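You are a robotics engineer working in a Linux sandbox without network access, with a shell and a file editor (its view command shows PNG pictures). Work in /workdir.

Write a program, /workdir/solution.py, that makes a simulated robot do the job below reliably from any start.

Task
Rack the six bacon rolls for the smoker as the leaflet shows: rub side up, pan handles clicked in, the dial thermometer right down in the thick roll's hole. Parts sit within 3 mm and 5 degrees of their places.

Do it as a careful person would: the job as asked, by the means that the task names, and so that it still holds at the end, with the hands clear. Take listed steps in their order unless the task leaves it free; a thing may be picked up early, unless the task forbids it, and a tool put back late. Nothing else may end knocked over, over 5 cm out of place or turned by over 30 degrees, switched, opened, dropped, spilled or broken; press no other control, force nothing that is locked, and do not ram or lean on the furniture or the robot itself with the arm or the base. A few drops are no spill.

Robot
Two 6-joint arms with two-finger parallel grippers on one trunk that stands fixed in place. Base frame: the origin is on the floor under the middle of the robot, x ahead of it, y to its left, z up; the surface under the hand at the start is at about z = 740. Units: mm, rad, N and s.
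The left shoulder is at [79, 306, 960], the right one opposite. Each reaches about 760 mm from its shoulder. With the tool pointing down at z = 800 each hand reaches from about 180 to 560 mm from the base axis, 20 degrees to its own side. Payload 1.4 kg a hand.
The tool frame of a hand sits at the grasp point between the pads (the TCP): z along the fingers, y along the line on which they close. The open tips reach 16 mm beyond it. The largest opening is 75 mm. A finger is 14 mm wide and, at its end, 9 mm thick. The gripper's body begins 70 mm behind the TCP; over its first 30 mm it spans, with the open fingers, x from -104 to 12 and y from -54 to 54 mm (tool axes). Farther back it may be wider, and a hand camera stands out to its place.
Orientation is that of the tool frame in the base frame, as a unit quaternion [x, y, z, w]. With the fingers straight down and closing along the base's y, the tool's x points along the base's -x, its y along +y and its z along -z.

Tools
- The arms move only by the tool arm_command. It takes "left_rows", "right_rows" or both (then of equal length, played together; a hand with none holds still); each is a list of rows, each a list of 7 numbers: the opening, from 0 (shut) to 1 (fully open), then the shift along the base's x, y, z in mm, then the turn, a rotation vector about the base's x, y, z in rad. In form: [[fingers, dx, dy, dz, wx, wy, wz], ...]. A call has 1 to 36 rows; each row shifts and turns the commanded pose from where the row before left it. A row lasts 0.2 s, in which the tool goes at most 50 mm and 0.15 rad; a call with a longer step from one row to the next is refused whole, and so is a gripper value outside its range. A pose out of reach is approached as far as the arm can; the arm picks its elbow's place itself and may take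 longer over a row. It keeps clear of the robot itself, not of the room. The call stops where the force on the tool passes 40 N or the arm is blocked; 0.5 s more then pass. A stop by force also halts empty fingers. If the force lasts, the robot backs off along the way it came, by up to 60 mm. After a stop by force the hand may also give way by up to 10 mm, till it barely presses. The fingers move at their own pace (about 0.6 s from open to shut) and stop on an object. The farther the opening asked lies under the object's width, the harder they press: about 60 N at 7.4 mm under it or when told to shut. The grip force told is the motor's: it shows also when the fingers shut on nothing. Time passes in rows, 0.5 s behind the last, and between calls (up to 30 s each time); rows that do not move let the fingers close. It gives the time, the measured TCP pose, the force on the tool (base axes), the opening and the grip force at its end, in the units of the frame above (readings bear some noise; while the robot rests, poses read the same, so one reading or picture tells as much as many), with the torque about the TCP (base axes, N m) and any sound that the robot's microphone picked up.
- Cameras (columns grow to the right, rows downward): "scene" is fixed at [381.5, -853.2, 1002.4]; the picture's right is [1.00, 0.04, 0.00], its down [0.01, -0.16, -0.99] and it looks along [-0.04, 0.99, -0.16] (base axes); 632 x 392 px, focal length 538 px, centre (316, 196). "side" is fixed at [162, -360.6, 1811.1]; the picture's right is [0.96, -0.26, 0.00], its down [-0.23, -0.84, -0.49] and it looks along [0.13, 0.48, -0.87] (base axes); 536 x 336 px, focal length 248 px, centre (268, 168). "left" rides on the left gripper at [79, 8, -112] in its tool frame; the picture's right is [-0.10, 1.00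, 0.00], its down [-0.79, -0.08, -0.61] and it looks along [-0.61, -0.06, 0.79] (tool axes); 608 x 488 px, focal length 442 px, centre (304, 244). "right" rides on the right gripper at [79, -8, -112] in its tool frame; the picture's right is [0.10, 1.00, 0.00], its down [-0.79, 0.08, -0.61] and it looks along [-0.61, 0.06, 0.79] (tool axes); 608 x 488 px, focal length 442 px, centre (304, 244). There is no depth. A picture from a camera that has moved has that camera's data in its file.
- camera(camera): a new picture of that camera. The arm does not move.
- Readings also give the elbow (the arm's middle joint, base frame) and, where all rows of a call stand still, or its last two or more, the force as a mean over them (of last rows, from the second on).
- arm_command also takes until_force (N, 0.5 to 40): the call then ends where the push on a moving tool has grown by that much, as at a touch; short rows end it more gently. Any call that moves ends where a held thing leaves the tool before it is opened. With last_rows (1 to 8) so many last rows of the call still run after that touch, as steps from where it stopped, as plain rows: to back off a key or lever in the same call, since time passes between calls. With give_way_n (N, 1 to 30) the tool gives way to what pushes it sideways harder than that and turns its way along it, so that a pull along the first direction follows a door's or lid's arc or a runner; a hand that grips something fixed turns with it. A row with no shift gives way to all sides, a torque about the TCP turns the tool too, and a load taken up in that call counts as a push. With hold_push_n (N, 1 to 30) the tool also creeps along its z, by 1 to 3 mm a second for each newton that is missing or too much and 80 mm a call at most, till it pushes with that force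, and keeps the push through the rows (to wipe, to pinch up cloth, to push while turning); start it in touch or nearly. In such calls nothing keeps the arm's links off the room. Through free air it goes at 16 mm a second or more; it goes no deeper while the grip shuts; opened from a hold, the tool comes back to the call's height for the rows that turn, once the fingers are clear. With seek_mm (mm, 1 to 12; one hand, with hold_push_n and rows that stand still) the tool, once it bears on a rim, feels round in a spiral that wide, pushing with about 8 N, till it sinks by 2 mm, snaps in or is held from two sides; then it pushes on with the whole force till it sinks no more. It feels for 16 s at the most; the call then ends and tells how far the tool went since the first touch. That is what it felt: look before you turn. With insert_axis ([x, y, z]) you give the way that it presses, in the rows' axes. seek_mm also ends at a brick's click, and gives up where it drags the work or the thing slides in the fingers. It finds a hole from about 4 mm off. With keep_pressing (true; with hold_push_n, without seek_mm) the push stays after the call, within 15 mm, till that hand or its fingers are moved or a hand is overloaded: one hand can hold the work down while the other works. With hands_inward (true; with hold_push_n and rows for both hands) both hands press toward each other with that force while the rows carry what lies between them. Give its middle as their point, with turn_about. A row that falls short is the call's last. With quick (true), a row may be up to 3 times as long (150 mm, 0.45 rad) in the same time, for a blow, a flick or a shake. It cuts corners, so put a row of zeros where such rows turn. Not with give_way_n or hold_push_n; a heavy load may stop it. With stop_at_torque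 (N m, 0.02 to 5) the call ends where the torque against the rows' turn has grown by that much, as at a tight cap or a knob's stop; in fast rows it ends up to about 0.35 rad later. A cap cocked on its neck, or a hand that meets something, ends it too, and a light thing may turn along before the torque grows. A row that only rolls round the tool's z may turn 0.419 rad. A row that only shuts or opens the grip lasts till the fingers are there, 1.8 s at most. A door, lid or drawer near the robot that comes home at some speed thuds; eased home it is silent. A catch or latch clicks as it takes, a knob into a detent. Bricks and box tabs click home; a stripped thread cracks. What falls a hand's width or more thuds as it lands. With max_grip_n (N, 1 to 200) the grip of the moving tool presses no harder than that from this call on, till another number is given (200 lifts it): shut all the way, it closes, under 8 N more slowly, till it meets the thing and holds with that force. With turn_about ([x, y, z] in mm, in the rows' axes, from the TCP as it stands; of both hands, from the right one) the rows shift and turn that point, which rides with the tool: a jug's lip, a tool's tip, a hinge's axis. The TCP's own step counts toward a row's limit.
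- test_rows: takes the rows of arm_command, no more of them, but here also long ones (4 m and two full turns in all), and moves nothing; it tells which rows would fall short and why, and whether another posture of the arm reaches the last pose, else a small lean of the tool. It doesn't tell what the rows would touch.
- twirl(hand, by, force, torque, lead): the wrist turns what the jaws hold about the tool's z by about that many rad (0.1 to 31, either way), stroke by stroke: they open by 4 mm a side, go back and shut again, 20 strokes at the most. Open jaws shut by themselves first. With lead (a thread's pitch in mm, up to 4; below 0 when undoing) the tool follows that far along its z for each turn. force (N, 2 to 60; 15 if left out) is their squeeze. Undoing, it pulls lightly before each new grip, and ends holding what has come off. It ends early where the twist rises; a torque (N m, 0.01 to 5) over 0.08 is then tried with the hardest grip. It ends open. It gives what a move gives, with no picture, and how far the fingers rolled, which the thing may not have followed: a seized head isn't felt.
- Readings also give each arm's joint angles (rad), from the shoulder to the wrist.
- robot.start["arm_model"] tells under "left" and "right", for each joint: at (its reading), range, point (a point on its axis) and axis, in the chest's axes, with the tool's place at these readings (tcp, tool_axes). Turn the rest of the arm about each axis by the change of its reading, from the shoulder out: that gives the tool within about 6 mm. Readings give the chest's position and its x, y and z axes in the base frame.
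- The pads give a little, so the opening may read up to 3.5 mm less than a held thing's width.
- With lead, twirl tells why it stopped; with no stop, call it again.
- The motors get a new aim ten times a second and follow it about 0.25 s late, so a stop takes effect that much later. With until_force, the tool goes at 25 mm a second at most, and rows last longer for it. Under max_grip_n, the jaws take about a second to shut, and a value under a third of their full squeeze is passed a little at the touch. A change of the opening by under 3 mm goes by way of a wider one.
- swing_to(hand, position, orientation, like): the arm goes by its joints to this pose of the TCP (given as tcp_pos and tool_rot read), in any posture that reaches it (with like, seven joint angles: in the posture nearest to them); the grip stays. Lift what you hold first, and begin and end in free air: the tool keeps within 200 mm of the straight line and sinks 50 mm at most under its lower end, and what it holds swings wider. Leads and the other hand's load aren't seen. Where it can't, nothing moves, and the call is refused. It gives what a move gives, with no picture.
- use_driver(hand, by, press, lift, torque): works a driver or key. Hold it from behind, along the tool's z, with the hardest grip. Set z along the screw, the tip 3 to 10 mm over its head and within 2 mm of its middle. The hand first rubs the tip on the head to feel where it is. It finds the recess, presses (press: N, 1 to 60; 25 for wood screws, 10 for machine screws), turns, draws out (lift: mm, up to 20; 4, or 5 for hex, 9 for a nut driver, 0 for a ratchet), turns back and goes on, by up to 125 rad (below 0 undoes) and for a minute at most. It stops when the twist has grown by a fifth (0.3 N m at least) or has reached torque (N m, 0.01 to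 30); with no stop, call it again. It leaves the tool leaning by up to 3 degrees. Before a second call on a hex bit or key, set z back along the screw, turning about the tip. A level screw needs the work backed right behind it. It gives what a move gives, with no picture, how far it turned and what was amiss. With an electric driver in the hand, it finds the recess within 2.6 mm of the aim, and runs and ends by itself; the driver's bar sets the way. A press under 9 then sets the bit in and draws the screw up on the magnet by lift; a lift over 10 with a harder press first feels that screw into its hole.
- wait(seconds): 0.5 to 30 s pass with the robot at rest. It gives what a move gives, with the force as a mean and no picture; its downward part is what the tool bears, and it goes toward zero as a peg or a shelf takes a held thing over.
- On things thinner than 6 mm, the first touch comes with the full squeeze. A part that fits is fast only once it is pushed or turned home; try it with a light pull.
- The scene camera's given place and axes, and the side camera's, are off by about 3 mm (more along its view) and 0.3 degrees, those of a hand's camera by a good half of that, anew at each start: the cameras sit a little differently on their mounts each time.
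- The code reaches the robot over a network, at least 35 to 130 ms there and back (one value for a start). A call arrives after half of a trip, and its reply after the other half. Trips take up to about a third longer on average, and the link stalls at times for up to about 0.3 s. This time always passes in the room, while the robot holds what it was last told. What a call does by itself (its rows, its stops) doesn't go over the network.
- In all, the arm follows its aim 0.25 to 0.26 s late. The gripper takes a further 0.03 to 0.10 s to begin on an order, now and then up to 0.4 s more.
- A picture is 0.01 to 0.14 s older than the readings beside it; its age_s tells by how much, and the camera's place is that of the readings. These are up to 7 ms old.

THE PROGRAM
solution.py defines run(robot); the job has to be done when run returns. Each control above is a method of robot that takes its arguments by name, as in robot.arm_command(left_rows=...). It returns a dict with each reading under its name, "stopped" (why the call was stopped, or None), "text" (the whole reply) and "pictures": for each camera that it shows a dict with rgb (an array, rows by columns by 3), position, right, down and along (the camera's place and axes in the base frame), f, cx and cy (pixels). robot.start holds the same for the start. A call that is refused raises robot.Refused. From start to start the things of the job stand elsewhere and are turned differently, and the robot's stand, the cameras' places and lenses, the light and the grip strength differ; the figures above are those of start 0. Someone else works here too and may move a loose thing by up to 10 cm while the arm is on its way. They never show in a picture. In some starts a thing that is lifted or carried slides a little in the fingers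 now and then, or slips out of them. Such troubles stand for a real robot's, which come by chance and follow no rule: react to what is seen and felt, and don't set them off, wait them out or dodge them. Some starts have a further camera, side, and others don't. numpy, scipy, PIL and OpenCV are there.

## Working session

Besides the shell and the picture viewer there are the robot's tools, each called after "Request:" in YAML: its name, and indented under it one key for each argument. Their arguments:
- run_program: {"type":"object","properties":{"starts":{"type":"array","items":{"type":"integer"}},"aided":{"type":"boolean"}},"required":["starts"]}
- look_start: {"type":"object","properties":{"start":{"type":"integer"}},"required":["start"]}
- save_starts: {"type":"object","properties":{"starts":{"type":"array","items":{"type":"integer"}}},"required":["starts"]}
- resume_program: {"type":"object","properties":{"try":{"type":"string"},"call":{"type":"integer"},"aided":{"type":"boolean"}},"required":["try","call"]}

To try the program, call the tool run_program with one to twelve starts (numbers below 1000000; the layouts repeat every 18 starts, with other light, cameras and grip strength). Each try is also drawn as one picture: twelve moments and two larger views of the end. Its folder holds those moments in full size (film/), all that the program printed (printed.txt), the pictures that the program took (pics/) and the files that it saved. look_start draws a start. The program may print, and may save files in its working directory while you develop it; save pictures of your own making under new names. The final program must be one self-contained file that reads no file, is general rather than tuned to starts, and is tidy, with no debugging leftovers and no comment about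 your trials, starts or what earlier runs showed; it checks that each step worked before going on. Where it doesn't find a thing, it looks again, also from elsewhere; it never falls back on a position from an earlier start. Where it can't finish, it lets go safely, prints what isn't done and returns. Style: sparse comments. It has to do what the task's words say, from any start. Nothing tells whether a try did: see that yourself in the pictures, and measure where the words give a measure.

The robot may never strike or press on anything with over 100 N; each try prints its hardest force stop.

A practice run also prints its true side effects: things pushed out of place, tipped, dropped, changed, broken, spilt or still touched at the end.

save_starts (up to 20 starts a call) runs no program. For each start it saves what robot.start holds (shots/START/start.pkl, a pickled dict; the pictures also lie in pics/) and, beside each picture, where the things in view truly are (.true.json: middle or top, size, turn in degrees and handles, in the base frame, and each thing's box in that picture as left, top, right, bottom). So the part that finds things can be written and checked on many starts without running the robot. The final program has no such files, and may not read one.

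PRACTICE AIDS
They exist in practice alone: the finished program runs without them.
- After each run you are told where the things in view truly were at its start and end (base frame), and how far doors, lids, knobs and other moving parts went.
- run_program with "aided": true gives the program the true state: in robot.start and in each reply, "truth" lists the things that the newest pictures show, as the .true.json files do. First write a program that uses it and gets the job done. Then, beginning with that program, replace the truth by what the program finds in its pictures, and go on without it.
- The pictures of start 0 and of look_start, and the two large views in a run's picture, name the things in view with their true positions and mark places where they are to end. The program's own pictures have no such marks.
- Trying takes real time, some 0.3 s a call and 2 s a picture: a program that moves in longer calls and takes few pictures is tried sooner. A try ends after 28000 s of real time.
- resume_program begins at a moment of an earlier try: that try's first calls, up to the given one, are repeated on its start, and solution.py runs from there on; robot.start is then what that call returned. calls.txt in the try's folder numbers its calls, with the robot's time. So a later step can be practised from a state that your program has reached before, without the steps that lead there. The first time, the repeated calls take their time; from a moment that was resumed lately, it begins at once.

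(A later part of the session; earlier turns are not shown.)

```bash
cd /workdir && cat src/f_hands.py && cat src/b_shapes.py | cut -c1-160
```

```text
# ---------------------------------------------------------------- moving and looking

class Mishap(Exception):
    """A step went wrong and is to be tried anew."""


PARKED = {hand: shift(260, 430 * s, 1000) @ rz(.6 * s) @ DOWN for hand, s in SIDE.items()}


def camera_pose(data):
    u, _, v = np.linalg.svd(np.c_[data["right"], data["down"], data["along"]])
    return pose(u @ v, data["position"])


class Hands:
    def __init__(self, robot):
        self.robot, self.world = robot, World()
        self.fingers = {hand: 1.0 for hand in SIDE}
        self.parked, self.sounds, self.last_goal = set(), [], None
        self.take(robot.start)
        # Where each tool would read if its joints did not stick.
        self.aim = {hand: self.reading(hand) for hand in SIDE}
        self.ordered = {hand: np.zeros(3) for hand in SIDE}     # the sum of all rows' shifts
        self.mount = {hand: inv(self.reading(hand)) @ camera_pose(robot.start["pictures"][hand])
                      for hand in SIDE}

    def take(self, reply):
        self.reply = reply
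        self.sounds += re.findall("snap|pop", str(reply.get("heard")))
        for hand in SIDE:
            self.world.moved(hand, backward(hand, self.reading(hand)))

    def reading(self, hand):
        return pose(Rotation.from_quat(self.reply[hand + "_tool_rot"]).as_matrix(),
                    self.reply[hand + "_tcp_pos"])

    def width(self, hand):
        return self.reply[hand + "_gripper_width"]

    def command(self, hand, steps, **options):
        """Plays rows of shifts and turns. Gives why they stopped, if they did."""
        self.parked.discard(hand)
        for first in range(0, len(steps), 36):
            rows = [[self.fingers[hand], *map(float, step)] for step in steps[first:first + 36]]
            try:
                self.take(self.robot.arm_command(**{hand + "_rows": rows}, **options))
            except self.robot.Refused as refusal:
                self.aim[hand] = self.reading(hand)
                raise Mishap(str(refusal)) from None
            self.ordered[hand] += np.sum(rows, 0)[1:4]
            stopped, thing = self.reply["stopped"], self.world.held(hand)
            if stopped:
                self.aim[hand] = self.reading(hand)
            if thing and ("left the tool" in str(stopped) or self.width(hand) < thing.width / 2):
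                self.world.hand_over(thing, None)
                self.aim[hand], thing.lost = self.reading(hand), True
                raise Mishap(f"the {thing.shape.name} slipped out")
            if stopped:
                return stopped
        return None

    def follow(self, hand, path, pace, touching=False, **options):
        """Goes through poses as the arm reads them, gently at both ends."""
        path = np.concatenate([self.aim[hand][None], path])
        far, angle = gap(path[:-1], path[1:])
        length = np.r_[0, np.cumsum(np.maximum(far / pace, angle / min(.11, pace / 250)) + 1e-6)]
        count = int(length[-1] + 1 + (length[-1] > 2))
        weights = np.minimum(1, np.minimum(np.arange(count), np.arange(count)[::-1]) / 2 + .5)
        marks = np.r_[0, np.cumsum(weights)] / weights.sum() * length[-1]
        i = np.searchsorted(length, marks).clip(1, len(path) - 1)
        part = (marks - length[i - 1]) / (length[i] - length[i - 1])
        poses = path[i - 1] @ twist(untwist(inv(path[i - 1]) @ path[i]) * part[:, None])
        turns = poses[1:, :3, :3] @ poses[:-1, :3, :3].swapaxes(1, 2)
        steps = np.c_[np.diff(poses[:, :3, 3], axis=0), Rotation.from_matrix(turns).as_rotvec()]
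        self.aim[hand] = path[-1]
        stopped = self.command(hand, np.vstack([steps, np.zeros(6)]), **options)
        if not touching:
            short = untwist(inv(self.reading(hand)) @ self.aim[hand])
            self.aim[hand] = self.reading(hand) @ twist(short * min(.5, 1 / (norm(short) + .01)))
        return stopped

    def move(self, hand, tool, pace=12, **options):
        """Goes straight to a true pose of the tool."""
        q = self.world.joints_for(hand, tool)
        if joint_room(q) < -.06:
            raise Mishap("out of reach")
        return self.follow(hand, forward(hand, q)[None], pace, **options)

    def settle(self, hand, tool, tolerance, points=np.zeros((1, 3))):
        """Repeats a move till these points of the tool are there, but pushes on no hindrance."""
        lags = []
        while True:
            now = self.world.tool(hand)
            miss = norm((apply(now, points) - apply(tool, points)) * (1, 1, min(tolerance / 2, 1)))
            if miss.max() < tolerance and gap(now, tool)[1] < .02 or len(lags) == 7:
                break
            if lags and norm(lags[-1] - lags[0]) > 5:
                self.command(hand, [(*lags[0] - lags[-1], 0, 0, 0)])
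                break
            if self.move(hand, tool, 8) or norm(np.array(self.reply[hand + "_ft_force"])) > 16:
                raise Mishap("the hand met something")
            lags.append(self.ordered[hand] - self.reading(hand)[:3, 3])
        if miss.max() > tolerance + 3:
            raise Mishap("the hand does not get there")

    def set_fingers(self, hand, opening, **options):
        self.fingers[hand] = float(np.clip(opening / FULL_OPENING, 0, 1))
        self.command(hand, np.zeros((1, 6)), **options)

    def body(self, hand):
        """Points on the gripper and on what it holds, in the tool frame."""
        points, thing = hand_points(hand, self.width(hand)), self.world.held(hand)
        if thing:
            points = np.vstack([points, apply(self.world.in_tool(thing), thing.shape.hull)])
        return points

    def travel(self, hand, tool):
        """Goes over everything in the way to a true pose, with the other arm out of the way."""
        world = self.world
        for other in SIDE.keys() - self.parked - {hand}:
            self.park(other)
        self.swing(hand, world.joints_for(hand, tool))

    def swing(self, hand, end):
        world, body, best = self.world, self.body(hand), None
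        for rise in (0, 30, 60, 100, 150, 200):
            q = joint_path(world.joints[hand], end, rise)
            tools = world.tool(hand, q)
            clear = world.clearance(apply(tools, body))
            gone = norm(tools[:, None, :3, 3] - tools[[0, -1], :3, 3])
            spare = (clear - np.minimum((clear[[0, -1]] - 1 + gone / 6).min(1), 24)).min()
            if best is None or spare > best[0]:
                best = spare, q
            if spare >= 0:
                break
        if self.follow(hand, forward(hand, best[1][1:]), 26 if world.held(hand) else 38):
            raise Mishap("the arm met something")

    def park(self, hand):
        self.swing(hand, backward(hand, PARKED[hand]))
        self.parked.add(hand)

    def see(self, hand, *wanted, thorough=False):
        """Takes a picture, follows up the known things, and searches it for the wanted shapes."""
        data = self.robot.camera(camera=hand)["pictures"][hand]
        self.world.moved(hand, backward(hand, camera_pose(data) @ inv(self.mount[hand])))
        picture = Picture(data, hand, self.width(hand))
        seen = self.world.track(picture) if self.world.sure_of(hand) else {}
        for shapes in wanted:
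            self.world.discover(picture, shapes, seen, thorough)
        return seen

    def look(self, hands, target, points, weights, distances, before, thing=None):
        """Goes where a camera sees the most of the weighted points, from a new side if it can."""
        world, best = self.world, None
        skip = [t for t in world.things if t.holder or t is thing]
        frames, halves = world.blockers(np.eye(4), skip)
        for hand in hands:
            lens = Lens(self.robot.start["pictures"][hand], hand, self.width(hand))
            tools = vantages(hand, target, distances)
            q = world.joints_for(hand, tools)
            ok = (joint_room(q) > .05) & allowed(hand, q)
            if ok.any():
                body = apply(tools[ok], self.body(hand))
                ok[ok] = (world.clearance(body) > 29) & (body[..., 2].min(1) > TABLE + 125)
            if not ok.any():
                continue
            tools, q, cameras = tools[ok], q[ok], tools[ok] @ CAMERA[hand]
            X, rays = apply(inv(cameras), points), unit(cameras[:, None, :3, 3] - points)
            shown = (lens.shows(X, 12 if thing else 30) * ramp(-X[..., 2], -750, -400)
                     * ramp(rays[..., 2], .35, .8))
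            for row, sight, camera in zip(shown, X, cameras):
                row[row > 0] *= ~hidden(sight[row > 0], frames @ camera, halves)
            score = shown @ weights / weights.sum() * (1 - .04 * norm(q - world.joints[hand]))
            score *= (300 / norm(X).mean(1)) ** .3
            for old in before:
                far, angle = gap(old, tools)
                score *= 1 - .8 * np.exp(-(far / 150) ** 2 - (angle / .7) ** 2)
            k = score.argmax()
            if best is None or score[k] > best[0]:
                best = score[k], hand, tools[k], shown[k]
        if best is None:
            return None, np.zeros(len(points))
        _, hand, tool, shown = best
        self.travel(hand, tool)
        before.append(tool)
        return hand, shown

    def look_at(self, thing, before, *wanted, hands=None):
        M = self.world.where(thing)
        points = apply(M, thing.shape.hull)
        size = np.ptp(thing.shape.hull, axis=0).max()
        for hand in hands or sorted(SIDE, key=lambda h: (h in self.parked, -SIDE[h] * M[1, 3])):
            if self.look([hand], points.mean(0), points, np.ones(len(points)),
                         np.array([160, 210, 260]) + .6 * size, before, thing)[0]:
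                return self.see(hand, *wanted, thorough=True).get(thing)
        return None

    def search(self, near, *wanted):
        """Looks over the table from a spot outward till all things of these shapes are known."""
        def missing():
            return [s for shapes in wanted for s in shapes
                    if sum(not t.lost for t in self.world.all(s)) < s.count]

        def around(spot, radius):
            return 1 / (1 + (norm(cells[:, :2] - spot[:2]) / radius) ** 4)

        world, before = self.world, []
        cells = grid(np.arange(world.edge + 45, 730, 30), np.arange(-660, 680, 30), [TABLE + 25])
        unseen, thorough = np.ones(len(cells)), False
        for _ in range(40):
            if thing := next((t for t in world.things if t.doubts), None):
                thing.doubts += 1
                self.look_at(thing, before, kin(thing.shape))
                if thing.lost or thing.doubts > 3 or not thing.doubts and world.floats(thing):
                    thing.lost, thing.doubts = True, 0
                continue
            if not (lacking := missing()):
                return
            homes = [M[:3, 3] for shape in lacking if shape.plugs for M in world.hints(shape)]
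            weights = unseen * (.02 + around(near, 170) + sum(4 * around(p, 70) for p in homes))
            crowd = np.exp(-(norm(cells[:, None] - cells) / 110) ** 2) @ weights
            target = cells[crowd.argmax()]
            hands = [h for h in SIDE if SIDE[h] * target[1] > -150 and world.sure_of(h)]
            hand, shown = self.look(hands or list(SIDE), target, cells, weights, (330, 420), before)
            unseen *= 1 - np.maximum(.85 * shown ** .5, .5 * (norm(cells - target) < 100))
            count = sum(not t.lost for t in world.things)
            if hand:
                self.see(hand, *[s for s in wanted if set(s) & set(lacking)], thorough=thorough)
            if not thorough and count >= sum(not t.lost for t in world.things):
                unseen[:], thorough = 1, True
        world.things = [t for t in world.things if not (t.lost and t.shape in BOARDS)]
        if needed := [s.name for s in missing() if s not in BOARDS]:
            raise Stuck("not found: " + ", ".join(needed))


# ---------------------------------------------------------------- the things' shapes
# A row of edges: point, tangent, the two faces' normals, colour step outward, wire radius,
# whether it shows only as an outline, and whether it belongs to the thing's telltale part.

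UP = (0, 0, 1)
BLUE_INSIDE, RED_INSIDE = (0, .7, 0), (0, -.35, -1)
BRIGHT_INSIDE, DARK_INSIDE = (-.7, .7, 0), (.7, 0, 0)


def edge_rows(points, tangent, face=(0, 0, 0), other=None, step=(0, 0, 0), radius=0, outline=0):
    parts = points, tangent, face, face if other is None else other, step
    n = len(points)
    return np.hstack([np.broadcast_to(p, (n, 3)) for p in parts] + [[[radius, outline, 0]] * n])


def telltale(edges):
    return [np.c_[rows[:, :-1], np.ones(len(rows))] for rows in edges]


def line(a, b, n, **kind):
    a, b = np.array(a, float), np.array(b, float)
    return edge_rows(a + np.linspace(0, 1, n + 2)[1:-1, None] * (b - a), unit(b - a), **kind)


def circle(middle, r, n, slopes=(0, 0), **kind):
    """Between two faces whose normals lean outward from straight up by these degrees."""
    axes = rz(np.arange(n) * 2 * np.pi / n)
    face, other = ((axes @ ry(np.radians(slope)))[:, :3, 2] for slope in slopes)
    return edge_rows(middle + r * axes[:, :3, 0], axes[:, :3, 1], face, other, **kind)


def rectangle(middle, x, y, n, top=True, **kind):
    corners = np.add(middle, [(x, -y, 0), (x, y, 0), (-x, y, 0), (-x, -y, 0)])
    return np.vstack([line(a, b, n, face=np.cross(unit(b - a), UP), other=UP if top else None,
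                           **kind) for a, b in zip(corners, np.roll(corners, -1, 0))])


def moved_edges(M, edges):
    directions = edges[:, 3:12].reshape(-1, 3, 3) @ M[:3, :3].T
    return np.c_[apply(M, edges[:, :3]), directions.reshape(-1, 9), edges[:, 12:]]


def border(x, y, z, n):
    return rectangle((0, 0, z), x, y, n)[:, :3]


def plate_marks(colour, x, y, z):
    return [(colour, 1, border(x - 9, y - 9, z, 6)), (colour, -1, border(x + 9, y + 9, z, 6)),
            (colour, 1, grid((-x / 2, 0, x / 2), (-y / 2, 0, y / 2), [z]))]


@dataclass(eq=False)
class Rest:
    """A way to lie in which a shape is searched for."""
    pose: np.ndarray
    sigma: tuple
    marks: list                 # (colour, weight, points)
    period: float = 180         # degrees of yaw after which the marks repeat
    variants: tuple = (np.eye(4),)  # poses of the thing that the marks do not tell apart


@dataclass(eq=False)
class Shape:
    name: str
    count: int
    edges: np.ndarray
    boxes: list
    rests: list
    two_way: bool = False       # the same when turned end for end
    blur: tuple = (.15, .003, .002)  # mm, rad and share of the distance that a match is off
    good: float = .65           # least quality of a match
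    glimpse: float = .2         # least share of it that must be in sight for a match
    solid: bool = True
    skin: np.ndarray = None     # surface points, normals and colours
    plain: np.ndarray = None    # points at which it shows no colour
    grasps: np.ndarray = None   # tool poses in the thing's frame
    widths: np.ndarray = None
    dislike: np.ndarray = 0     # cost of each grasp
    squeeze: float = 200
    depth: float = 12           # how far it goes down into its place
    plugs: bool = False         # it has pins that go into holes
    hull: np.ndarray = field(init=False)

    def __post_init__(self):
        self.boxes = np.array(self.boxes, float)
        self.hull = np.vstack([b[:3] + grid(*[np.linspace(-h, h, int(2 + h / 14))
                                              for h in b[3:6] - b[6] / 4]) for b in self.boxes])
        if self.grasps is not None:
            widths, dislike, _ = np.broadcast_arrays(self.widths, self.dislike, self.grasps[:, 0, 0])
            fit = ~in_fingers(apply(inv(self.grasps), self.edges[:, :3]), widths[:, None] + 7).any(1)
            fit |= not self.plugs
            self.grasps, self.widths, self.dislike = self.grasps[fit], widths[fit], dislike[fit]


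FLAT = (12, 12, .1, .001, .001, .12)
LOOSE = (8, 8, 10, .25, .25, .2)
QUARTERS = rz(degrees(0, 270, 90))
HEADINGS = QUARTERS[::2]
PITCHES = ry(degrees(-52.5, 52.5, 7.5))
SOCKETS = grid((-40, 40), (-139, 139), [29.5])
PAN_FLOOR = 4
GRIP = 72                       # of a handle, over its pins' ends
BLOCK = np.array([135, -90, 80])
HANDLE_BLOCKS = grid([136], (-75, 75), [36])


def pan_shape():
    edges = [rectangle((0, 0, 22.6), 123, 128, 26, step=BLUE_INSIDE, outline=1),
             rectangle((0, 0, .9), 122.4, 126.4, 26, top=False, step=BLUE_INSIDE)]
    edges += [circle(s, 7.5, 12, step=BRIGHT_INSIDE) for s in SOCKETS]
    edges += [circle(s - (0, 0, 1.4), 3, 8, step=DARK_INSIDE) for s in SOCKETS]
    boxes = [(0, 0, 2, 122, 126, 2, 0)] + [(x, y, 15, 7.5, 7.5, 15, 2) for x, y, _ in SOCKETS]
    for s in (-1, 1):
        boxes += [(121.3 * s, 0, 11.3, 1.7, 128, 11.3, 0), (0, 126.3 * s, 11.3, 123, 1.7, 11.3, 0)]
    rest = Rest(shift(z=TABLE), FLAT, plate_marks("blue", 123, 128, 12), 90, QUARTERS[:2])
    return Shape("pan", 1, np.vstack(edges), boxes, [rest], two_way=True, blur=(.15, .001, .001),
                 glimpse=.04)


def rack_board_shape():
    edges = [rectangle((0, 0, 8.7), 165, 140, 14, outline=1)]
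    edges += telltale(rectangle(b, 13, 55, 5) for b in HANDLE_BLOCKS)
    boxes = [(0, 0, 5, 165, 140, 5, 0)] + [(x, y, 23, 13, 55, 13, 0) for x, y, _ in HANDLE_BLOCKS]
    rest = Rest(shift(z=TABLE), FLAT, plate_marks("wood", 165, 140, 9), variants=QUARTERS)
    return Shape("rack board", 1, np.vstack(edges), boxes, [rest], blur=(.5, .003, .002), good=.75)


def meat_board_shape():
    block = [rectangle(BLOCK - (0, 0, 70), 20, 20, 4, top=False, step=DARK_INSIDE)]
    for x, y in grid((-1, 1), (-1, 1)):
        corner = BLOCK + (20 * x, 20 * y, 0)
        block.append(line(corner - (0, 0, 70), corner, 5, face=(x, 0, 0), other=(0, y, 0),
                          outline=1))
    edges = [rectangle((0, 0, 9.5), 165, 122.5, 14, step=BRIGHT_INSIDE, outline=1), *telltale(block)]
    boxes = [(0, 0, 5, 165, 122.5, 5, 0), (*BLOCK[:2], 45, 20, 20, 35, 0)]
    rest = Rest(shift(z=TABLE), FLAT, plate_marks("white", 165, 122.5, 9), variants=HEADINGS)
    return Shape("meat board", 1, np.vstack(edges), boxes, [rest], blur=(.5, .003, .002), good=.75,
                 glimpse=.12)


def rack_shape():
    wires, boxes = [], []
    for s in (-1, 1):
        wires += [((55 * s, -119.2, 2), (55 * s, 119.2, 2), 18),
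                  ((-55, 119.2 * s, 2), (55, 119.2 * s, 2), 8),
                  ((-27, 39 * s, 25), (27, 39 * s, 25), 5)]
        boxes += [(55 * s, 0, 2, 2, 121, 2, 2), (0, 119.2 * s, 2, 57, 2, 2, 2),
                  (0, 39 * s, 24, 29, 3, 3, 2), (27 * s, 0, 11.8, 2, 100, 2, 2),
                  (0, 117 * s, 14, 29, 3, 13, 2)]
        for y in (-78, 0, 78):
            wires.append(((27 * s, y - 16.3, 11.8), (27 * s, y + 16.3, 11.8), 4))
            wires += [((27 * s, y + 16.3 * u, 11.8), (27 * s, y + 39 * u, 25), 3) for u in (-1, 1)]
    edges = np.vstack([line(*w, radius=2) for w in wires])
    marks = [("steel", 1, edges[:, :3]),
             ("steel", -1, grid((-42, 0, 42), np.linspace(-100, 100, 8), [6]))]
    leaning = [ry(a) @ DOWN @ shift(z=-8.5 - 5 * abs(np.sin(a))) for a in degrees(-40, 40, 5)]
    grasps = chain(shift(z=11.8) @ rz(np.pi / 2), HEADINGS, leaning)
    rests = [Rest(shift(z=TABLE + z), sigma, marks, variants=pose(p=grid([0], (0, -78, 78), [0])))
             for z, sigma in ((10, (6, 6, .5, .004, .004, .08)), (8, LOOSE), (25, LOOSE))]
    return Shape("rack", 2, edges, boxes, rests, two_way=True, blur=(.2, .003, .003), good=.68,
                 glimpse=.1, solid=False, grasps=grasps, widths=58, depth=19)


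def handle_shape():
    edges = [line((-28, 0, 0), (28, 0, 0), 16, radius=8.9, step=RED_INSIDE)]
    boxes = [(0, 0, 0, 29, 9, 9, 8)]
    ends = np.vstack([circle((0, 0, z), r, 18, slopes, step=RED_INSIDE, outline=1)
                      for z, r, slopes in ((0, 7.4, (0, 45)), (-1.5, 8.9, (45, 90)))])
    bend = apply(shift(34, 0, -6) @ ry(degrees(0, 90, 30)), [(0, 0, 6)])[:, 0]
    leg = [moved_edges(shift(29) @ ry(np.pi / 2), ends), circle((40, 0, -48), 5.9, 12),
           line((40, 0, -48), bend[-1], 9, radius=3), line((40, 0, -70), (40, 0, -51), 4, radius=3)]
    leg += [line(a, b, 1, radius=3) for a, b in zip(bend, bend[1:])]
    for M in HEADINGS:
        edges += telltale(moved_edges(M, rows) for rows in leg)
        boxes.append((40 * M[0, 0], 0, 37 - GRIP, 3, 3, 37, 3))
    marks = [("red", 1, grid(np.linspace(-26, 26, 6), (-4, 4), [0])),
             ("red", -.5, border(38, 17, 0, 4))]
    tilts = rx(np.radians([90, -90, 55, -55, 125, -125]))
    rests = [Rest(shift(z=TABLE + 12 + GRIP), (8, 8, 3, .05, .02, .2), marks),
             Rest(shift(z=TABLE + 18), (6, 6, 8, .15, .1, .15), marks, variants=tilts),
             Rest(shift(z=TABLE + 50), (8, 8, 14, .2, .25, .15), marks, variants=tilts)]
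    grasps = chain(rx(degrees(-120, 120, 10)), HEADINGS, PITCHES, DOWN @ shift(z=-6),
                   [np.eye(4), shift(z=-4)])
    dislike = 4 * ramp(abs(grasps[:, 0, 2]), .05, .4) + (norm(grasps[:, :3, 3]) - 6) / 2
    return Shape("handle", 2, np.vstack(edges), boxes, rests, two_way=True, blur=(.25, .008, .005),
                 good=.58, grasps=grasps, widths=18.5, dislike=dislike, depth=21.5, plugs=True)


def thermometer_shape():
    dial = [circle((0, 0, 0), 21.5, 14), circle((0, 0, -.7), 23.3, 32, (0, 90), outline=1),
            circle((0, 0, -10.7), 23.3, 32, (90, 135), outline=1),
            circle((0, 0, -13.6), 20.2, 32, (135, 180)),
            line((0, 0, -1), (0, 0, -10), 2, radius=23.3)]
    edges = [*telltale(dial), line((0, 0, -19), (0, 0, -76), 16, radius=2)]
    boxes = [(0, 0, -6.5, x, y, 6.5, 2) for x, y in ((23.3, 8), (8, 23.3), (17.5, 17.5))]
    boxes.append((0, 0, -46, 2, 2, 35, 2))
    face = [("white", 1, circle((0, 0, 0), 15, 12)[:, :3]),
            ("white", -1, circle((0, 0, 0), 29, 12)[:, :3])]
    steel = [("grey", 1, circle((0, 0, 0), 8, 12)[:, :3]),
             ("grey", -1, circle((0, 0, 0), 31, 12)[:, :3])]
    lying, leaning = (chain(rz(degrees(0, 330, 30)), ry(np.array(tilts)), shift(z=10))
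                      for tilts in ([1.45], [.7, 1.3, 1.9]))
    rests = [Rest(shift(z=TABLE + 102), (6, 6, 4, .03, .03, .01), face, 0),
             Rest(shift(z=TABLE + 26), (7, 7, 6, .12, .12, .18), steel, 0,
                  [DOWN @ shift(z=21), *lying]),
             Rest(shift(z=TABLE + 60), (8, 8, 14, .2, .2, .18), steel, 0, leaning)]
    spins, upright = rz(degrees(0, 345, 15)), ry(degrees(-120, 120, 10))
    sideways = ry(np.r_[degrees(70, 120, 5), -degrees(70, 120, 5)])
    by_rim = np.vstack([chain(shift(z=-6), spins, upright, DOWN @ shift(z=-8)),
                        chain(shift(z=-1), spins, sideways, DOWN @ shift(z=-11))])
    by_faces = chain(shift(z=-7), spins, rx(np.radians([90, -90])), shift(z=-26))
    by_stem = chain(shift(z=-50), spins, ry(degrees(50, 310, 13)), DOWN @ shift(z=-7))
    counts = [len(by_rim), len(by_faces), len(by_stem)]
    dislike = np.r_[8 * ramp(by_rim[:, 2, 0], -.4, .1) + norm(by_rim[:, :3, 3] - (0, 0, -6)) - 8,
                    np.repeat([8, 16], counts[1:])]
    plain = np.vstack([circle((0, 0, -6), r, 12)[:, :3] for r in (8, 17)] + [edges[-1][:, :3]])
    return Shape("thermometer", 1, np.vstack(edges), boxes, rests, blur=(.2, .008, .004), good=.6,
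                 plain=plain, grasps=np.vstack([by_rim, by_faces, by_stem]),
                 widths=np.repeat([47, 14, 4], counts), dislike=dislike, squeeze=30, depth=32.5,
                 plugs=True)


# The slim roll on a capsule-shaped grid, from its open end on and from its top round:
# distance from the capsule's spine, orange and red. Each character is a level from "0" up.
ROLL_TABLE = """
@@ROLL@@
"""


def roll_shape(name, count, scale, edges):
    rows = np.array([[[ord(c) - ord("0") for c in part] for part in row.split()]
                     for row in ROLL_TABLE.replace("~", "\\").strip().splitlines()])
    n, _, m = rows.shape
    arc = ((np.arange(n) + .5) / n - .5) * (60 + 20 * np.pi)
    spine = np.clip(arc, -30, 30)
    way = chain(rx(-np.arange(m) * 2 * np.pi / m), ry((arc - spine) / 20))[:, :3, 2]
    points = way.reshape(m, n, 3).swapaxes(0, 1) * (10 + .3 * rows[:, 0, :, None])
    points[..., 0] += spine[:, None]
    points *= scale
    normals = unit(np.cross(np.gradient(points, axis=0),
                            np.roll(points, -1, 1) - np.roll(points, 1, 1)))
    skin = np.dstack([points, normals, 1.6 * rows[:, 1], .7 * rows[:, 2] - 12]).reshape(-1, 8)
    half = np.multiply((51, 21.3, 18), scale)
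    marks = [("meat", 1, grid(np.linspace(-42, 40, 7), (-11, 0, 11), [6]) * scale),
             ("meat", -.5, border(half[0] + 12, half[1] + 10, 0, 5))]
    streaks = [("streaks", *mark[1:]) for mark in marks]
    end = [("streaks", 1, circle((0, 0, 40), 12, 8)[:, :3]),
           ("streaks", 1, grid([0], [0], (-30, -15, 0, 15)))]
    grasps = chain(rx(degrees(-180, 172.5, 7.5)), HEADINGS, PITCHES, DOWN @ shift(z=-11))
    widths = 2 * np.hypot(half[1] * grasps[:, 1, 1], half[2] * grasps[:, 2, 1])
    upright, tipped = (chain(rx(np.radians(tilts)), HEADINGS)
                       for tilts in ([0, 40, -40], [80, -80, 125, -125, 180]))
    low, high = (6, 6, 7, .25, .12, .15), (8, 8, 12, .25, .25, .15)
    rests = [Rest(shift(z=TABLE + half[2] + 9), low, marks, variants=upright),
             Rest(shift(z=TABLE + half[1] + 6), low, streaks, variants=tipped),
             Rest(shift(z=TABLE + half[2] + 36), high, streaks, variants=[*upright, *tipped]),
             Rest(shift(z=TABLE + half[0] + 7), (8, 8, 8, .05, .05, .3), end, 0,
                  chain(rz(degrees(0, 315, 45)), ry(np.radians([90, -90]))))]
    return Shape(name, count, edges, [(0, 0, 0, *half, .6 * half[2])], rests,
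                 blur=(.3, .01, .008), good=.62, skin=skin, grasps=grasps, widths=widths,
                 dislike=(grasps[:, 2, 1] / .4) ** 2, squeeze=22)


HOLE_TOP = 21
PAN, RACK_BOARD, MEAT_BOARD = pan_shape(), rack_board_shape(), meat_board_shape()
BOARDS = RACK_BOARD, MEAT_BOARD
RACK, HANDLE, THERMOMETER = rack_shape(), handle_shape(), thermometer_shape()
SLIM = roll_shape("slim roll", 5, (1.007, 1.007, 1.007), np.zeros((0, 18)))
THICK = roll_shape("thick roll", 1, (1.063, 1.281, 1.281),
                   circle((0, 0, HOLE_TOP), 3.6, 12, step=DARK_INSIDE))
ROLLS = SLIM, THICK


def kin(shape):
    return ROLLS if shape in ROLLS else (shape,)
```

```bash
cd /workdir && cat dev/tail.py && ls runs | tail -30 && grep -E "^(WORK_ON|PICK|PUT|MISHAP|LOCATE|INSPECT|  =>|   #)" runs/035_start111/notes.txt | cut -c1-150 | head -120
```

```text
# ================================================================ development only
import pickle, time, traceback
np.set_printoptions(precision=1, suppress=True, linewidth=200)
NAMES = {'pan': 'blue drip pan', 'rack': 'wire cradle rack', 'slim roll': 'slim bacon roll', 'thick roll': 'thick bacon roll', 'thermometer': 'dial meat thermometer', 'handle': 'red pan handle', 'rack board': 'rack board', 'meat board': 'white meat board'}
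MID = {'pan': 15, 'rack': 13.5, 'thermometer': -40.5, 'handle': -31, 'rack board': 18, 'meat board': 40}
LOG = dict(calls=[], sees=[]); MATCHES = []
def note(*a): print(*a, file=open('notes.txt', 'a'))
def snapshot(w):
    return dict(error={h: e.copy() for h, e in w.error.items()}, P=w.P.astype('f4'), joints=dict(w.joints), fences=list(w.fences), things=[(t.shape.name, t.pose.copy(), t.holder, t.lost) for t in w.things], extra=[(t.bias, t.eye, t.width) for t in w.things])
def short(t, w): return f"{t.shape.name.replace(' roll','').replace(' board','B').replace('mometer','')}{w.all(t.shape).index(t) if t.shape.count > 1 else ''}"
class Tap:
    def __init__(s, robot): s.r = robot; s.n = 0; s.start = robot.start; s.Refused = robot.Refused; s.truth = None
    def __getattr__(s, name):
        def call(**kw):
            r = getattr(s.r, name)(**kw); s.n += 1
            if name == 'camera': s.truth = r.get('truth'); s.data = r['pictures'][kw['camera']]
            else:
                LOG['calls'].append((s.n, name, kw, {k: v for k, v in r.items() if k not in ('pictures', 'truth')}))
                ex = [l for l in r['text'].split('\n') if not l.startswith(('left_', 'right_', 'chest', 'time', 'left joints', 'right joints', 'stops so far'))]
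                h = 'left' if 'left_rows' in kw else 'right'
                if ex: note(f'   #{s.n}', ' | '.join(ex)[:260], 'F', r[h + '_ft_force'])
            return r
        return call
_match = match
def match(picture, shape, guess, *a):
    m = _match(picture, shape, guess, *a); MATCHES.append((shape.name, guess, m and (m.pose, m.quality, m.share))); return m
_see = Hands.see
def see(self, hand, *wanted, **k):
    w = self.world; pre = snapshot(w); MATCHES.clear(); t0 = time.process_time(); seen = _see(self, hand, *wanted, **k); tap = self.robot
    LOG['sees'].append(dict(n=tap.n, hand=hand, mount=self.mount[hand], pre=pre, post=snapshot(w), width=self.width(hand), truth=tap.truth, matches=list(MATCHES), wanted=[[s.name for s in ss] for ss in wanted], data={k: v for k, v in tap.data.items() if k != 'rgb'}))
    out = []; pan = w.all(PAN); tp = [t for t in tap.truth or [] if t['name'] == NAMES['pan']]
    if tp: tap.pan = shift(*tp[0]['centre'][:2], TABLE) @ rz(np.radians(tp[0]['yaw'] + 90))
    for t, ok in seen.items():
        M = inv(w.camera(hand)) @ w.where(t); ms = [m[2] for m in MATCHES if m[0] == t.shape.name and m[2] and norm(m[2][0][:3, 3] - M[:3, 3]) < 30]
        s = short(t, w) + ('' if ok else '!!') + (f' {max(m[1] for m in ms):.2f}/{ms[-1][2]:.1f}' + '*' * min(len(ms) - 1, 2) if ms else '')
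        tr = [u for u in tap.truth or [] if u['name'] == NAMES[t.shape.name]]
        if tr and pan and 'pan' in tap.__dict__ and t.shape is not PAN:
            G = tap.pan @ inv(pan[0].pose)
            if G[0, 0] < 0: G = tap.pan @ rz(np.pi) @ inv(pan[0].pose)
            W = G @ w.where(t) @ shift(z=MID.get(t.shape.name, 0)); u = min(tr, key=lambda u: norm(u['centre'] - W[:3, 3])); e = W[:3, 3] - u['centre']
            per = 180 if t.shape.name in ('rack', 'handle') else 360
            ey = 0 if t.shape is THERMOMETER else (np.degrees(np.arctan2(W[1, 0], W[0, 0])) - u['yaw'] - 90 + per / 2) % per - per / 2
            et = np.degrees(np.arccos(min(W[2, 2], 1))) - u['tilt']
            if abs(e).max() > 1.3 or abs(ey) > 1.5 or abs(et) > 2.5 or t.holder: s += f' ({e[0]:.1f},{e[1]:.1f},{e[2]:.1f};{ey:.0f},{et:.0f})'
        out.append(s)
    note(f' #{tap.n} {hand[0]} {time.process_time() - t0:.1f}s', ', '.join(out)); return seen
Hands.see = see
def vd(M): v = untwist(M); return np.r_[v[:3], np.degrees(v[3:])]
def traced(name, say):
    f = getattr(Job, name)
    def g(self, *a, **k):
        note(name.upper(), say(self, *a, **k)); return f(self, *a, **k)
    setattr(Job, name, g)
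traced('work_on', lambda s, slot, *a: slot.name)
traced('locate', lambda s, t: short(t, s.world))
traced('inspect', lambda s, step: step[0].name)
traced('back_off', lambda s: '')
traced('pick', lambda s, t, h, g, w: f'{short(t, s.world)} {h} w={w:.0f} at {t.pose[:3, 3]} z={(t.pose @ g)[:3, 2].round(2).tolist()} y={(t.pose @ g)[:3, 1].round(2).tolist()}')
traced('put', lambda s, t, p, *a: f'{short(t, s.world)} w={s.width(t.holder)} final={p.final} at {p.pose()[:3, 3]} z={(p.pose() @ inv(s.world.in_tool(t)))[:3, 2].round(2).tolist()} intool {s.world.in_tool(t)[:3, 3]}')
_put = Job.put
def put(self, t, p, *a):
    self.robot.cur = (t, p, self)
    try: return _put(self, t, p, *a)
    finally: self.robot.cur = None; note('  => off', vd(inv(p.pose()) @ self.world.where(t)))
Job.put = put
_move = Hands.move
def move(self, hand, tool, *a, **k):
    r = _move(self, hand, tool, *a, **k); cur = self.robot.__dict__.get('cur')
    if cur and cur[0].holder: note(f'     m#{self.robot.n}', vd(inv(cur[1].pose()) @ self.world.where(cur[0])), 'F', self.reply[hand + '_ft_force'])
    return r
Hands.move = move
_run = run
def Mishap_init(s, *a): note('MISHAP', *a); Exception.__init__(s, *a)
Mishap.__init__ = Mishap_init
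def run(robot):
    try: _run(Tap(robot))
    except Exception: print(traceback.format_exc())
    pickle.dump(LOG, open('log.pkl', 'wb'))
_check_arm = World.check_arm
def check_arm(self, picture, pan):
    a = np.trace(self.P); _check_arm(self, picture, pan)
    if np.trace(self.P) > a + 1: note('ARM LOOSENED', picture.hand)
World.check_arm = check_arm
031_start0
031_start2
031_start3
031_start5
031_start9
032_start100
032_start101
032_start102
032_start103
032_start104
032_start105
033_start104
033_start105
033_start106
033_start107
033_start123
033_start141
034_start106
035_start106
035_start108
035_start109
035_start110
035_start111
035_start112
035_start113
035_start114
035_start115
035_start116
035_start117
035_start124
WORK_ON far rack
PICK rack0 right w=58 at [ 364.7 -266.3  749.9] z=[-0.0, -0.0, -1.0] y=[-1.0, 0.0, 0.0]
PUT rack0 w=56.9 final=True at [377.3  41.2 743.9] z=[0.0, -0.01, -1.0] intool [-1.   0.3 19.1]
  => off [ 1.  -1.   0.1 -0.2 -0.1  0. ]
WORK_ON near rack
PICK rack1 right w=58 at [ 227.  -268.8  750.1] z=[0.0, 0.42, -0.91] y=[-1.0, 0.0, 0.0]
PUT rack1 w=56.9 final=True at [257.4  41.7 744.1] z=[0.01, 0.42, -0.91] intool [ 5.   0.2 20.6]
  => off [ 1.3 -0.7  0.1  0.3  0.3 -0.1]
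INSPECT far rack
WORK_ON far right roll
PICK slim0 left w=43 at [355.8 338.1 767. ] z=[0.12, 0.0, -0.99] y=[-0.0, 1.0, 0.0]
PUT slim0 w=42.3 final=True at [378.6 -40.4 776. ] z=[0.13, -0.01, -0.99] intool [-0.3 -0.5 11.7]
   #108 stopped in row 7 (left hand): the held thing left the tool; the commanded pose is now the measured one F [0.2, 0.0, -0.2]
MISHAP the slim roll slipped out
  => off [-42.1 341.1 112.2   0.2   0.5   1. ]
WORK_ON far right roll
LOCATE slim0
PICK slim1 left w=43 at [350.2 258.5 766.7] z=[0.49, -0.05, -0.87] y=[0.09, 1.0, -0.01]
PUT slim1 w=42.2 final=True at [380.1 -41.4 776. ] z=[0.49, -0.02, -0.87] intool [-0.3  0.  10.9]
  => off [-1.5 -1.   0.1  1.   0.7 -0.3]
WORK_ON far middle roll
PICK slim0 left w=43 at [351.5 332.9 767.5] z=[-0.01, -0.0, -1.0] y=[-0.05, 1.0, -0.0]
PUT slim0 w=42.2 final=True at [382.   35.8 775.9] z=[-0.01, 0.0, -1.0] intool [-0.1 -0.6  9.8]
  => off [ 0.6  0.6  0.2 -0.3 -0.  -0.4]
WORK_ON far left roll
PICK slim3 left w=43 at [242.1 450.4 768.2] z=[-0.14, 0.02, -0.99] y=[-0.96, 0.23, 0.14]
PUT slim3 w=41.6 final=True at [384.9 112.2 775.8] z=[0.0, 0.14, -0.99] intool [ 0.5 -1.1  9.2]
  => off [0.2 0.1 0.2 0.6 0.1 0.3]
WORK_ON near right roll
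PICK slim4 left w=43 at [220.4 261.5 767.8] z=[-0.12, -0.01, -0.99] y=[0.04, 1.0, -0.02]
MISHAP the slim roll is gone
WORK_ON near right roll
LOCATE slim4
PICK slim2 left w=43 at [222.  343.4 767.9] z=[-0.15, -0.01, -0.99] y=[0.11, 0.99, -0.03]
MISHAP the slim roll is gone
WORK_ON near right roll
LOCATE slim2
PICK slim2 left w=43 at [222.1 343.8 766.5] z=[0.01, -0.14, -0.99] y=[0.12, 0.98, -0.14]
LOCATE slim2
   #198 left hand out of reach, approached as far as the arm can: row 2 (row 2: the arm would meet the robot's body; short by 16.0 mm and 0.0 rad) F [
MISHAP the slim roll is gone
WORK_ON near right roll
LOCATE slim2
PICK slim4 left w=43 at [220.9 261.2 766.4] z=[-0.28, -0.04, -0.96] y=[0.04, 1.0, -0.06]
PUT slim4 w=42.2 final=True at [263.5 -43.  776.3] z=[-0.26, 0.04, -0.96] intool [-0.2 -1.5 10.1]
   #223 stopped in row 9 (left hand): the held thing left the tool; the commanded pose is now the measured one F [-0.4, 0.8, 0.8]
MISHAP the slim roll slipped out
  => off [ 14.3 184.7  64.   -2.1  -0.1  -1.1]
WORK_ON near right roll
LOCATE slim4
PICK slim4 left w=43 at [245.8 244.1 768.2] z=[-0.01, 0.11, -0.99] y=[0.04, 0.99, 0.11]
PUT slim4 w=42.1 final=True at [267.3 -41.4 776.3] z=[-0.01, 0.12, -0.99] intool [ 0.5 -0.6 10. ]
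  => off [ 1.1  0.4  0.2 -0.2 -0.1 -0.2]
WORK_ON near left roll
PICK slim2 left w=43 at [224.6 344.6 767.3] z=[-0.36, 0.13, -0.92] y=[0.12, 0.99, 0.1]
   #263 stopped in row 7 (left hand): the held thing left the tool; the commanded pose is now the measured one F [-0.2, 0.8, 0.3]
MISHAP the slim roll slipped out
WORK_ON near left roll
LOCATE slim2
PICK slim2 left w=43 at [231.1 346.  767.2] z=[-0.38, -0.13, -0.92] y=[0.11, 0.98, -0.19]
PUT slim2 w=41.9 final=True at [270.4 117.3 776.1] z=[-0.38, -0.11, -0.92] intool [ 1.  -0.9 10.7]
  => off [ 0.3  0.9  0.2  0.4  0.1 -0.2]
INSPECT far right roll
WORK_ON far rack
PICK slim1 left w=43 at [388.6 -44.8 775.7] z=[0.48, -0.02, -0.88] y=[0.02, 1.0, -0.01]
PUT slim1 w=42.5 final=False at [385.4 308.  768.1] z=[0.49, -0.03, -0.87] intool [-1.1 -0.7 11.4]
  => off [-3.2 -0.   0.7 -0.1  0.3  0.1]
WORK_ON far rack
PICK slim3 left w=43 at [391.4 113.7 775.5] z=[-0.02, 0.14, -0.99] y=[0.0, 0.99, 0.14]
PUT slim3 w=42.0 final=False at [279.9 282.6 768.3] z=[0.12, -0.01, -0.99] intool [ 0.3 -0.3 11.1]
  => off [-0.7  0.5  1.8 -1.5  0.1 -0.3]
WORK_ON far rack
PICK slim0 left w=43 at [391.3  35.9 775.4] z=[-0.01, 0.12, -0.99] y=[0.02, 0.99, 0.12]
PUT slim0 w=41.8 final=False at [226.5 405.2 768.3] z=[-0.08, 0.09, -0.99] intool [ 0.4 -0.5 10.5]
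MISHAP the meat board has moved
  => off [ 4.6 -1.9 43.1 -3.  14.2  1.3]
WORK_ON far rack
PUT slim0 w=41.8 final=False at [227.5 405.  768.4] z=[-0.29, 0.08, -0.95] intool [-0.8 -0.5 11.6]
   #366 left hand out of reach, approached as far as the arm can: row 18 (row 18: the arm would meet the robot's body; short by 5.0 mm and 0.052 rad) 
   #368 left hand out of reach, approached as far as the arm can: row 1 (row 1: the arm would meet the robot's body; short by 5.0 mm and 0.0 rad) F [0
   #369 left hand out of reach, approached as far as the arm can: row 1 (row 1: the arm would meet the robot's body; short by 4.0 mm and 0.0 rad) F [0
MISHAP the hand does not get there
  => off [-0.3 -6.  82.6 -0.   0.7 -2.9]
WORK_ON far rack
PUT slim0 w=41.8 final=False at [227.4 405.1 768.4] z=[-0.29, 0.07, -0.96] intool [-1.2 -0.5 11.5]
   #372 left hand out of reach, approached as far as the arm can: row 6 (row 6: the arm would meet the robot's body; short by 6.0 mm and 0.0 rad) F [1
   #374 left hand out of reach, approached as far as the arm can: row 1 (row 1: the arm would meet the robot's body; short by 3.0 mm and 0.0 rad) F [-
   #375 left hand out of reach, approached as far as the arm can: row 1 (row 1: the arm would meet the robot's body; short by 4.0 mm and 0.0 rad) F [-
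MISHAP the hand does not get there
  => off [-0.7 -0.3 71.9 -0.4 -0.6 -0. ]
WORK_ON far rack
PUT slim0 w=41.3 final=False at [227.4 405.1 768.4] z=[-0.29, 0.07, -0.96] intool [ 0.6 -0.4 16.7]
   #380 left hand out of reach, approached as far as the arm can: row 2 (row 2: the arm would meet the robot's body; short by 7.0 mm and 0.0 rad) F [-
   #381 left hand out of reach, approached as far as the arm can: row 1 (row 1: the arm would meet the robot's body; short by 4.0 mm and 0.0 rad) F [-
MISHAP the hand does not get there
  => off [-0.4  3.2 66.6 -0.6  0.5  0.5]
WORK_ON far rack
PUT slim0 w=41.2 final=False at [227.4 405.1 768.4] z=[-0.3, 0.07, -0.95] intool [ 2.  -0.4 20. ]
   #386 left hand out of reach, approached as far as the arm can: row 2 (row 2: the arm would meet the robot's body; short by 5.0 mm and 0.0 rad) F [-
   #387 left hand out of reach, approached as far as the arm can: row 1 (row 1: the arm would meet the robot's body; short by 3.0 mm and 0.0 rad) F [1
MISHAP the hand does not get there
  => off [ 1.3 -0.5 65.2 -0.2  0.   0.2]
WORK_ON far rack
PUT slim0 w=41.2 final=False at [227.4 405.1 768.4] z=[-0.3, 0.07, -0.95] intool [ 1.9 -0.4 20.3]
   #392 left hand out of reach, approached as far as the arm can: row 2 (row 2: the arm would meet the robot's body; short by 3.0 mm and 0.0 rad) F [0
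   #393 left hand out of reach, approached as far as the arm can: row 1 (row 1: the arm would meet the robot's body; short by 4.0 mm and 0.0 rad) F [-
MISHAP the hand does not get there
  => off [-0.3  1.1 63.9  0.2 -0.1 -0. ]
WORK_ON far rack
PUT slim0 w=41.2 final=False at [227.9 405.3 768.4] z=[-0.3, 0.07, -0.95] intool [ 1.9 -0.5 20.6]
   #408 left hand out of reach, approached as far as the arm can: row 2 (row 2: the arm would meet the robot's body; short by 5.0 mm and 0.0 rad) F [0
   #409 left hand out of reach, approached as far as the arm can: row 1 (row 1: the arm would meet the robot's body; short by 4.0 mm and 0.0 rad) F [-
MISHAP the hand does not get there
  => off [ 1.3 -1.8 64.4 -0.5  0.1  0. ]
WORK_ON far rack
PUT slim0 w=41.2 final=False at [227.9 405.3 768.4] z=[-0.3, 0.07, -0.95] intool [ 1.8 -0.5 20.6]
LOCATE meatB
   #414 stopped in row 11 (left hand): the held thing left the tool; the commanded pose is now the measured one F [1.0, 0.0, 0.4]
MISHAP the slim roll slipped out
  => off [-102.8    1.1  122.3    0.6   12.5  -44.1]
```

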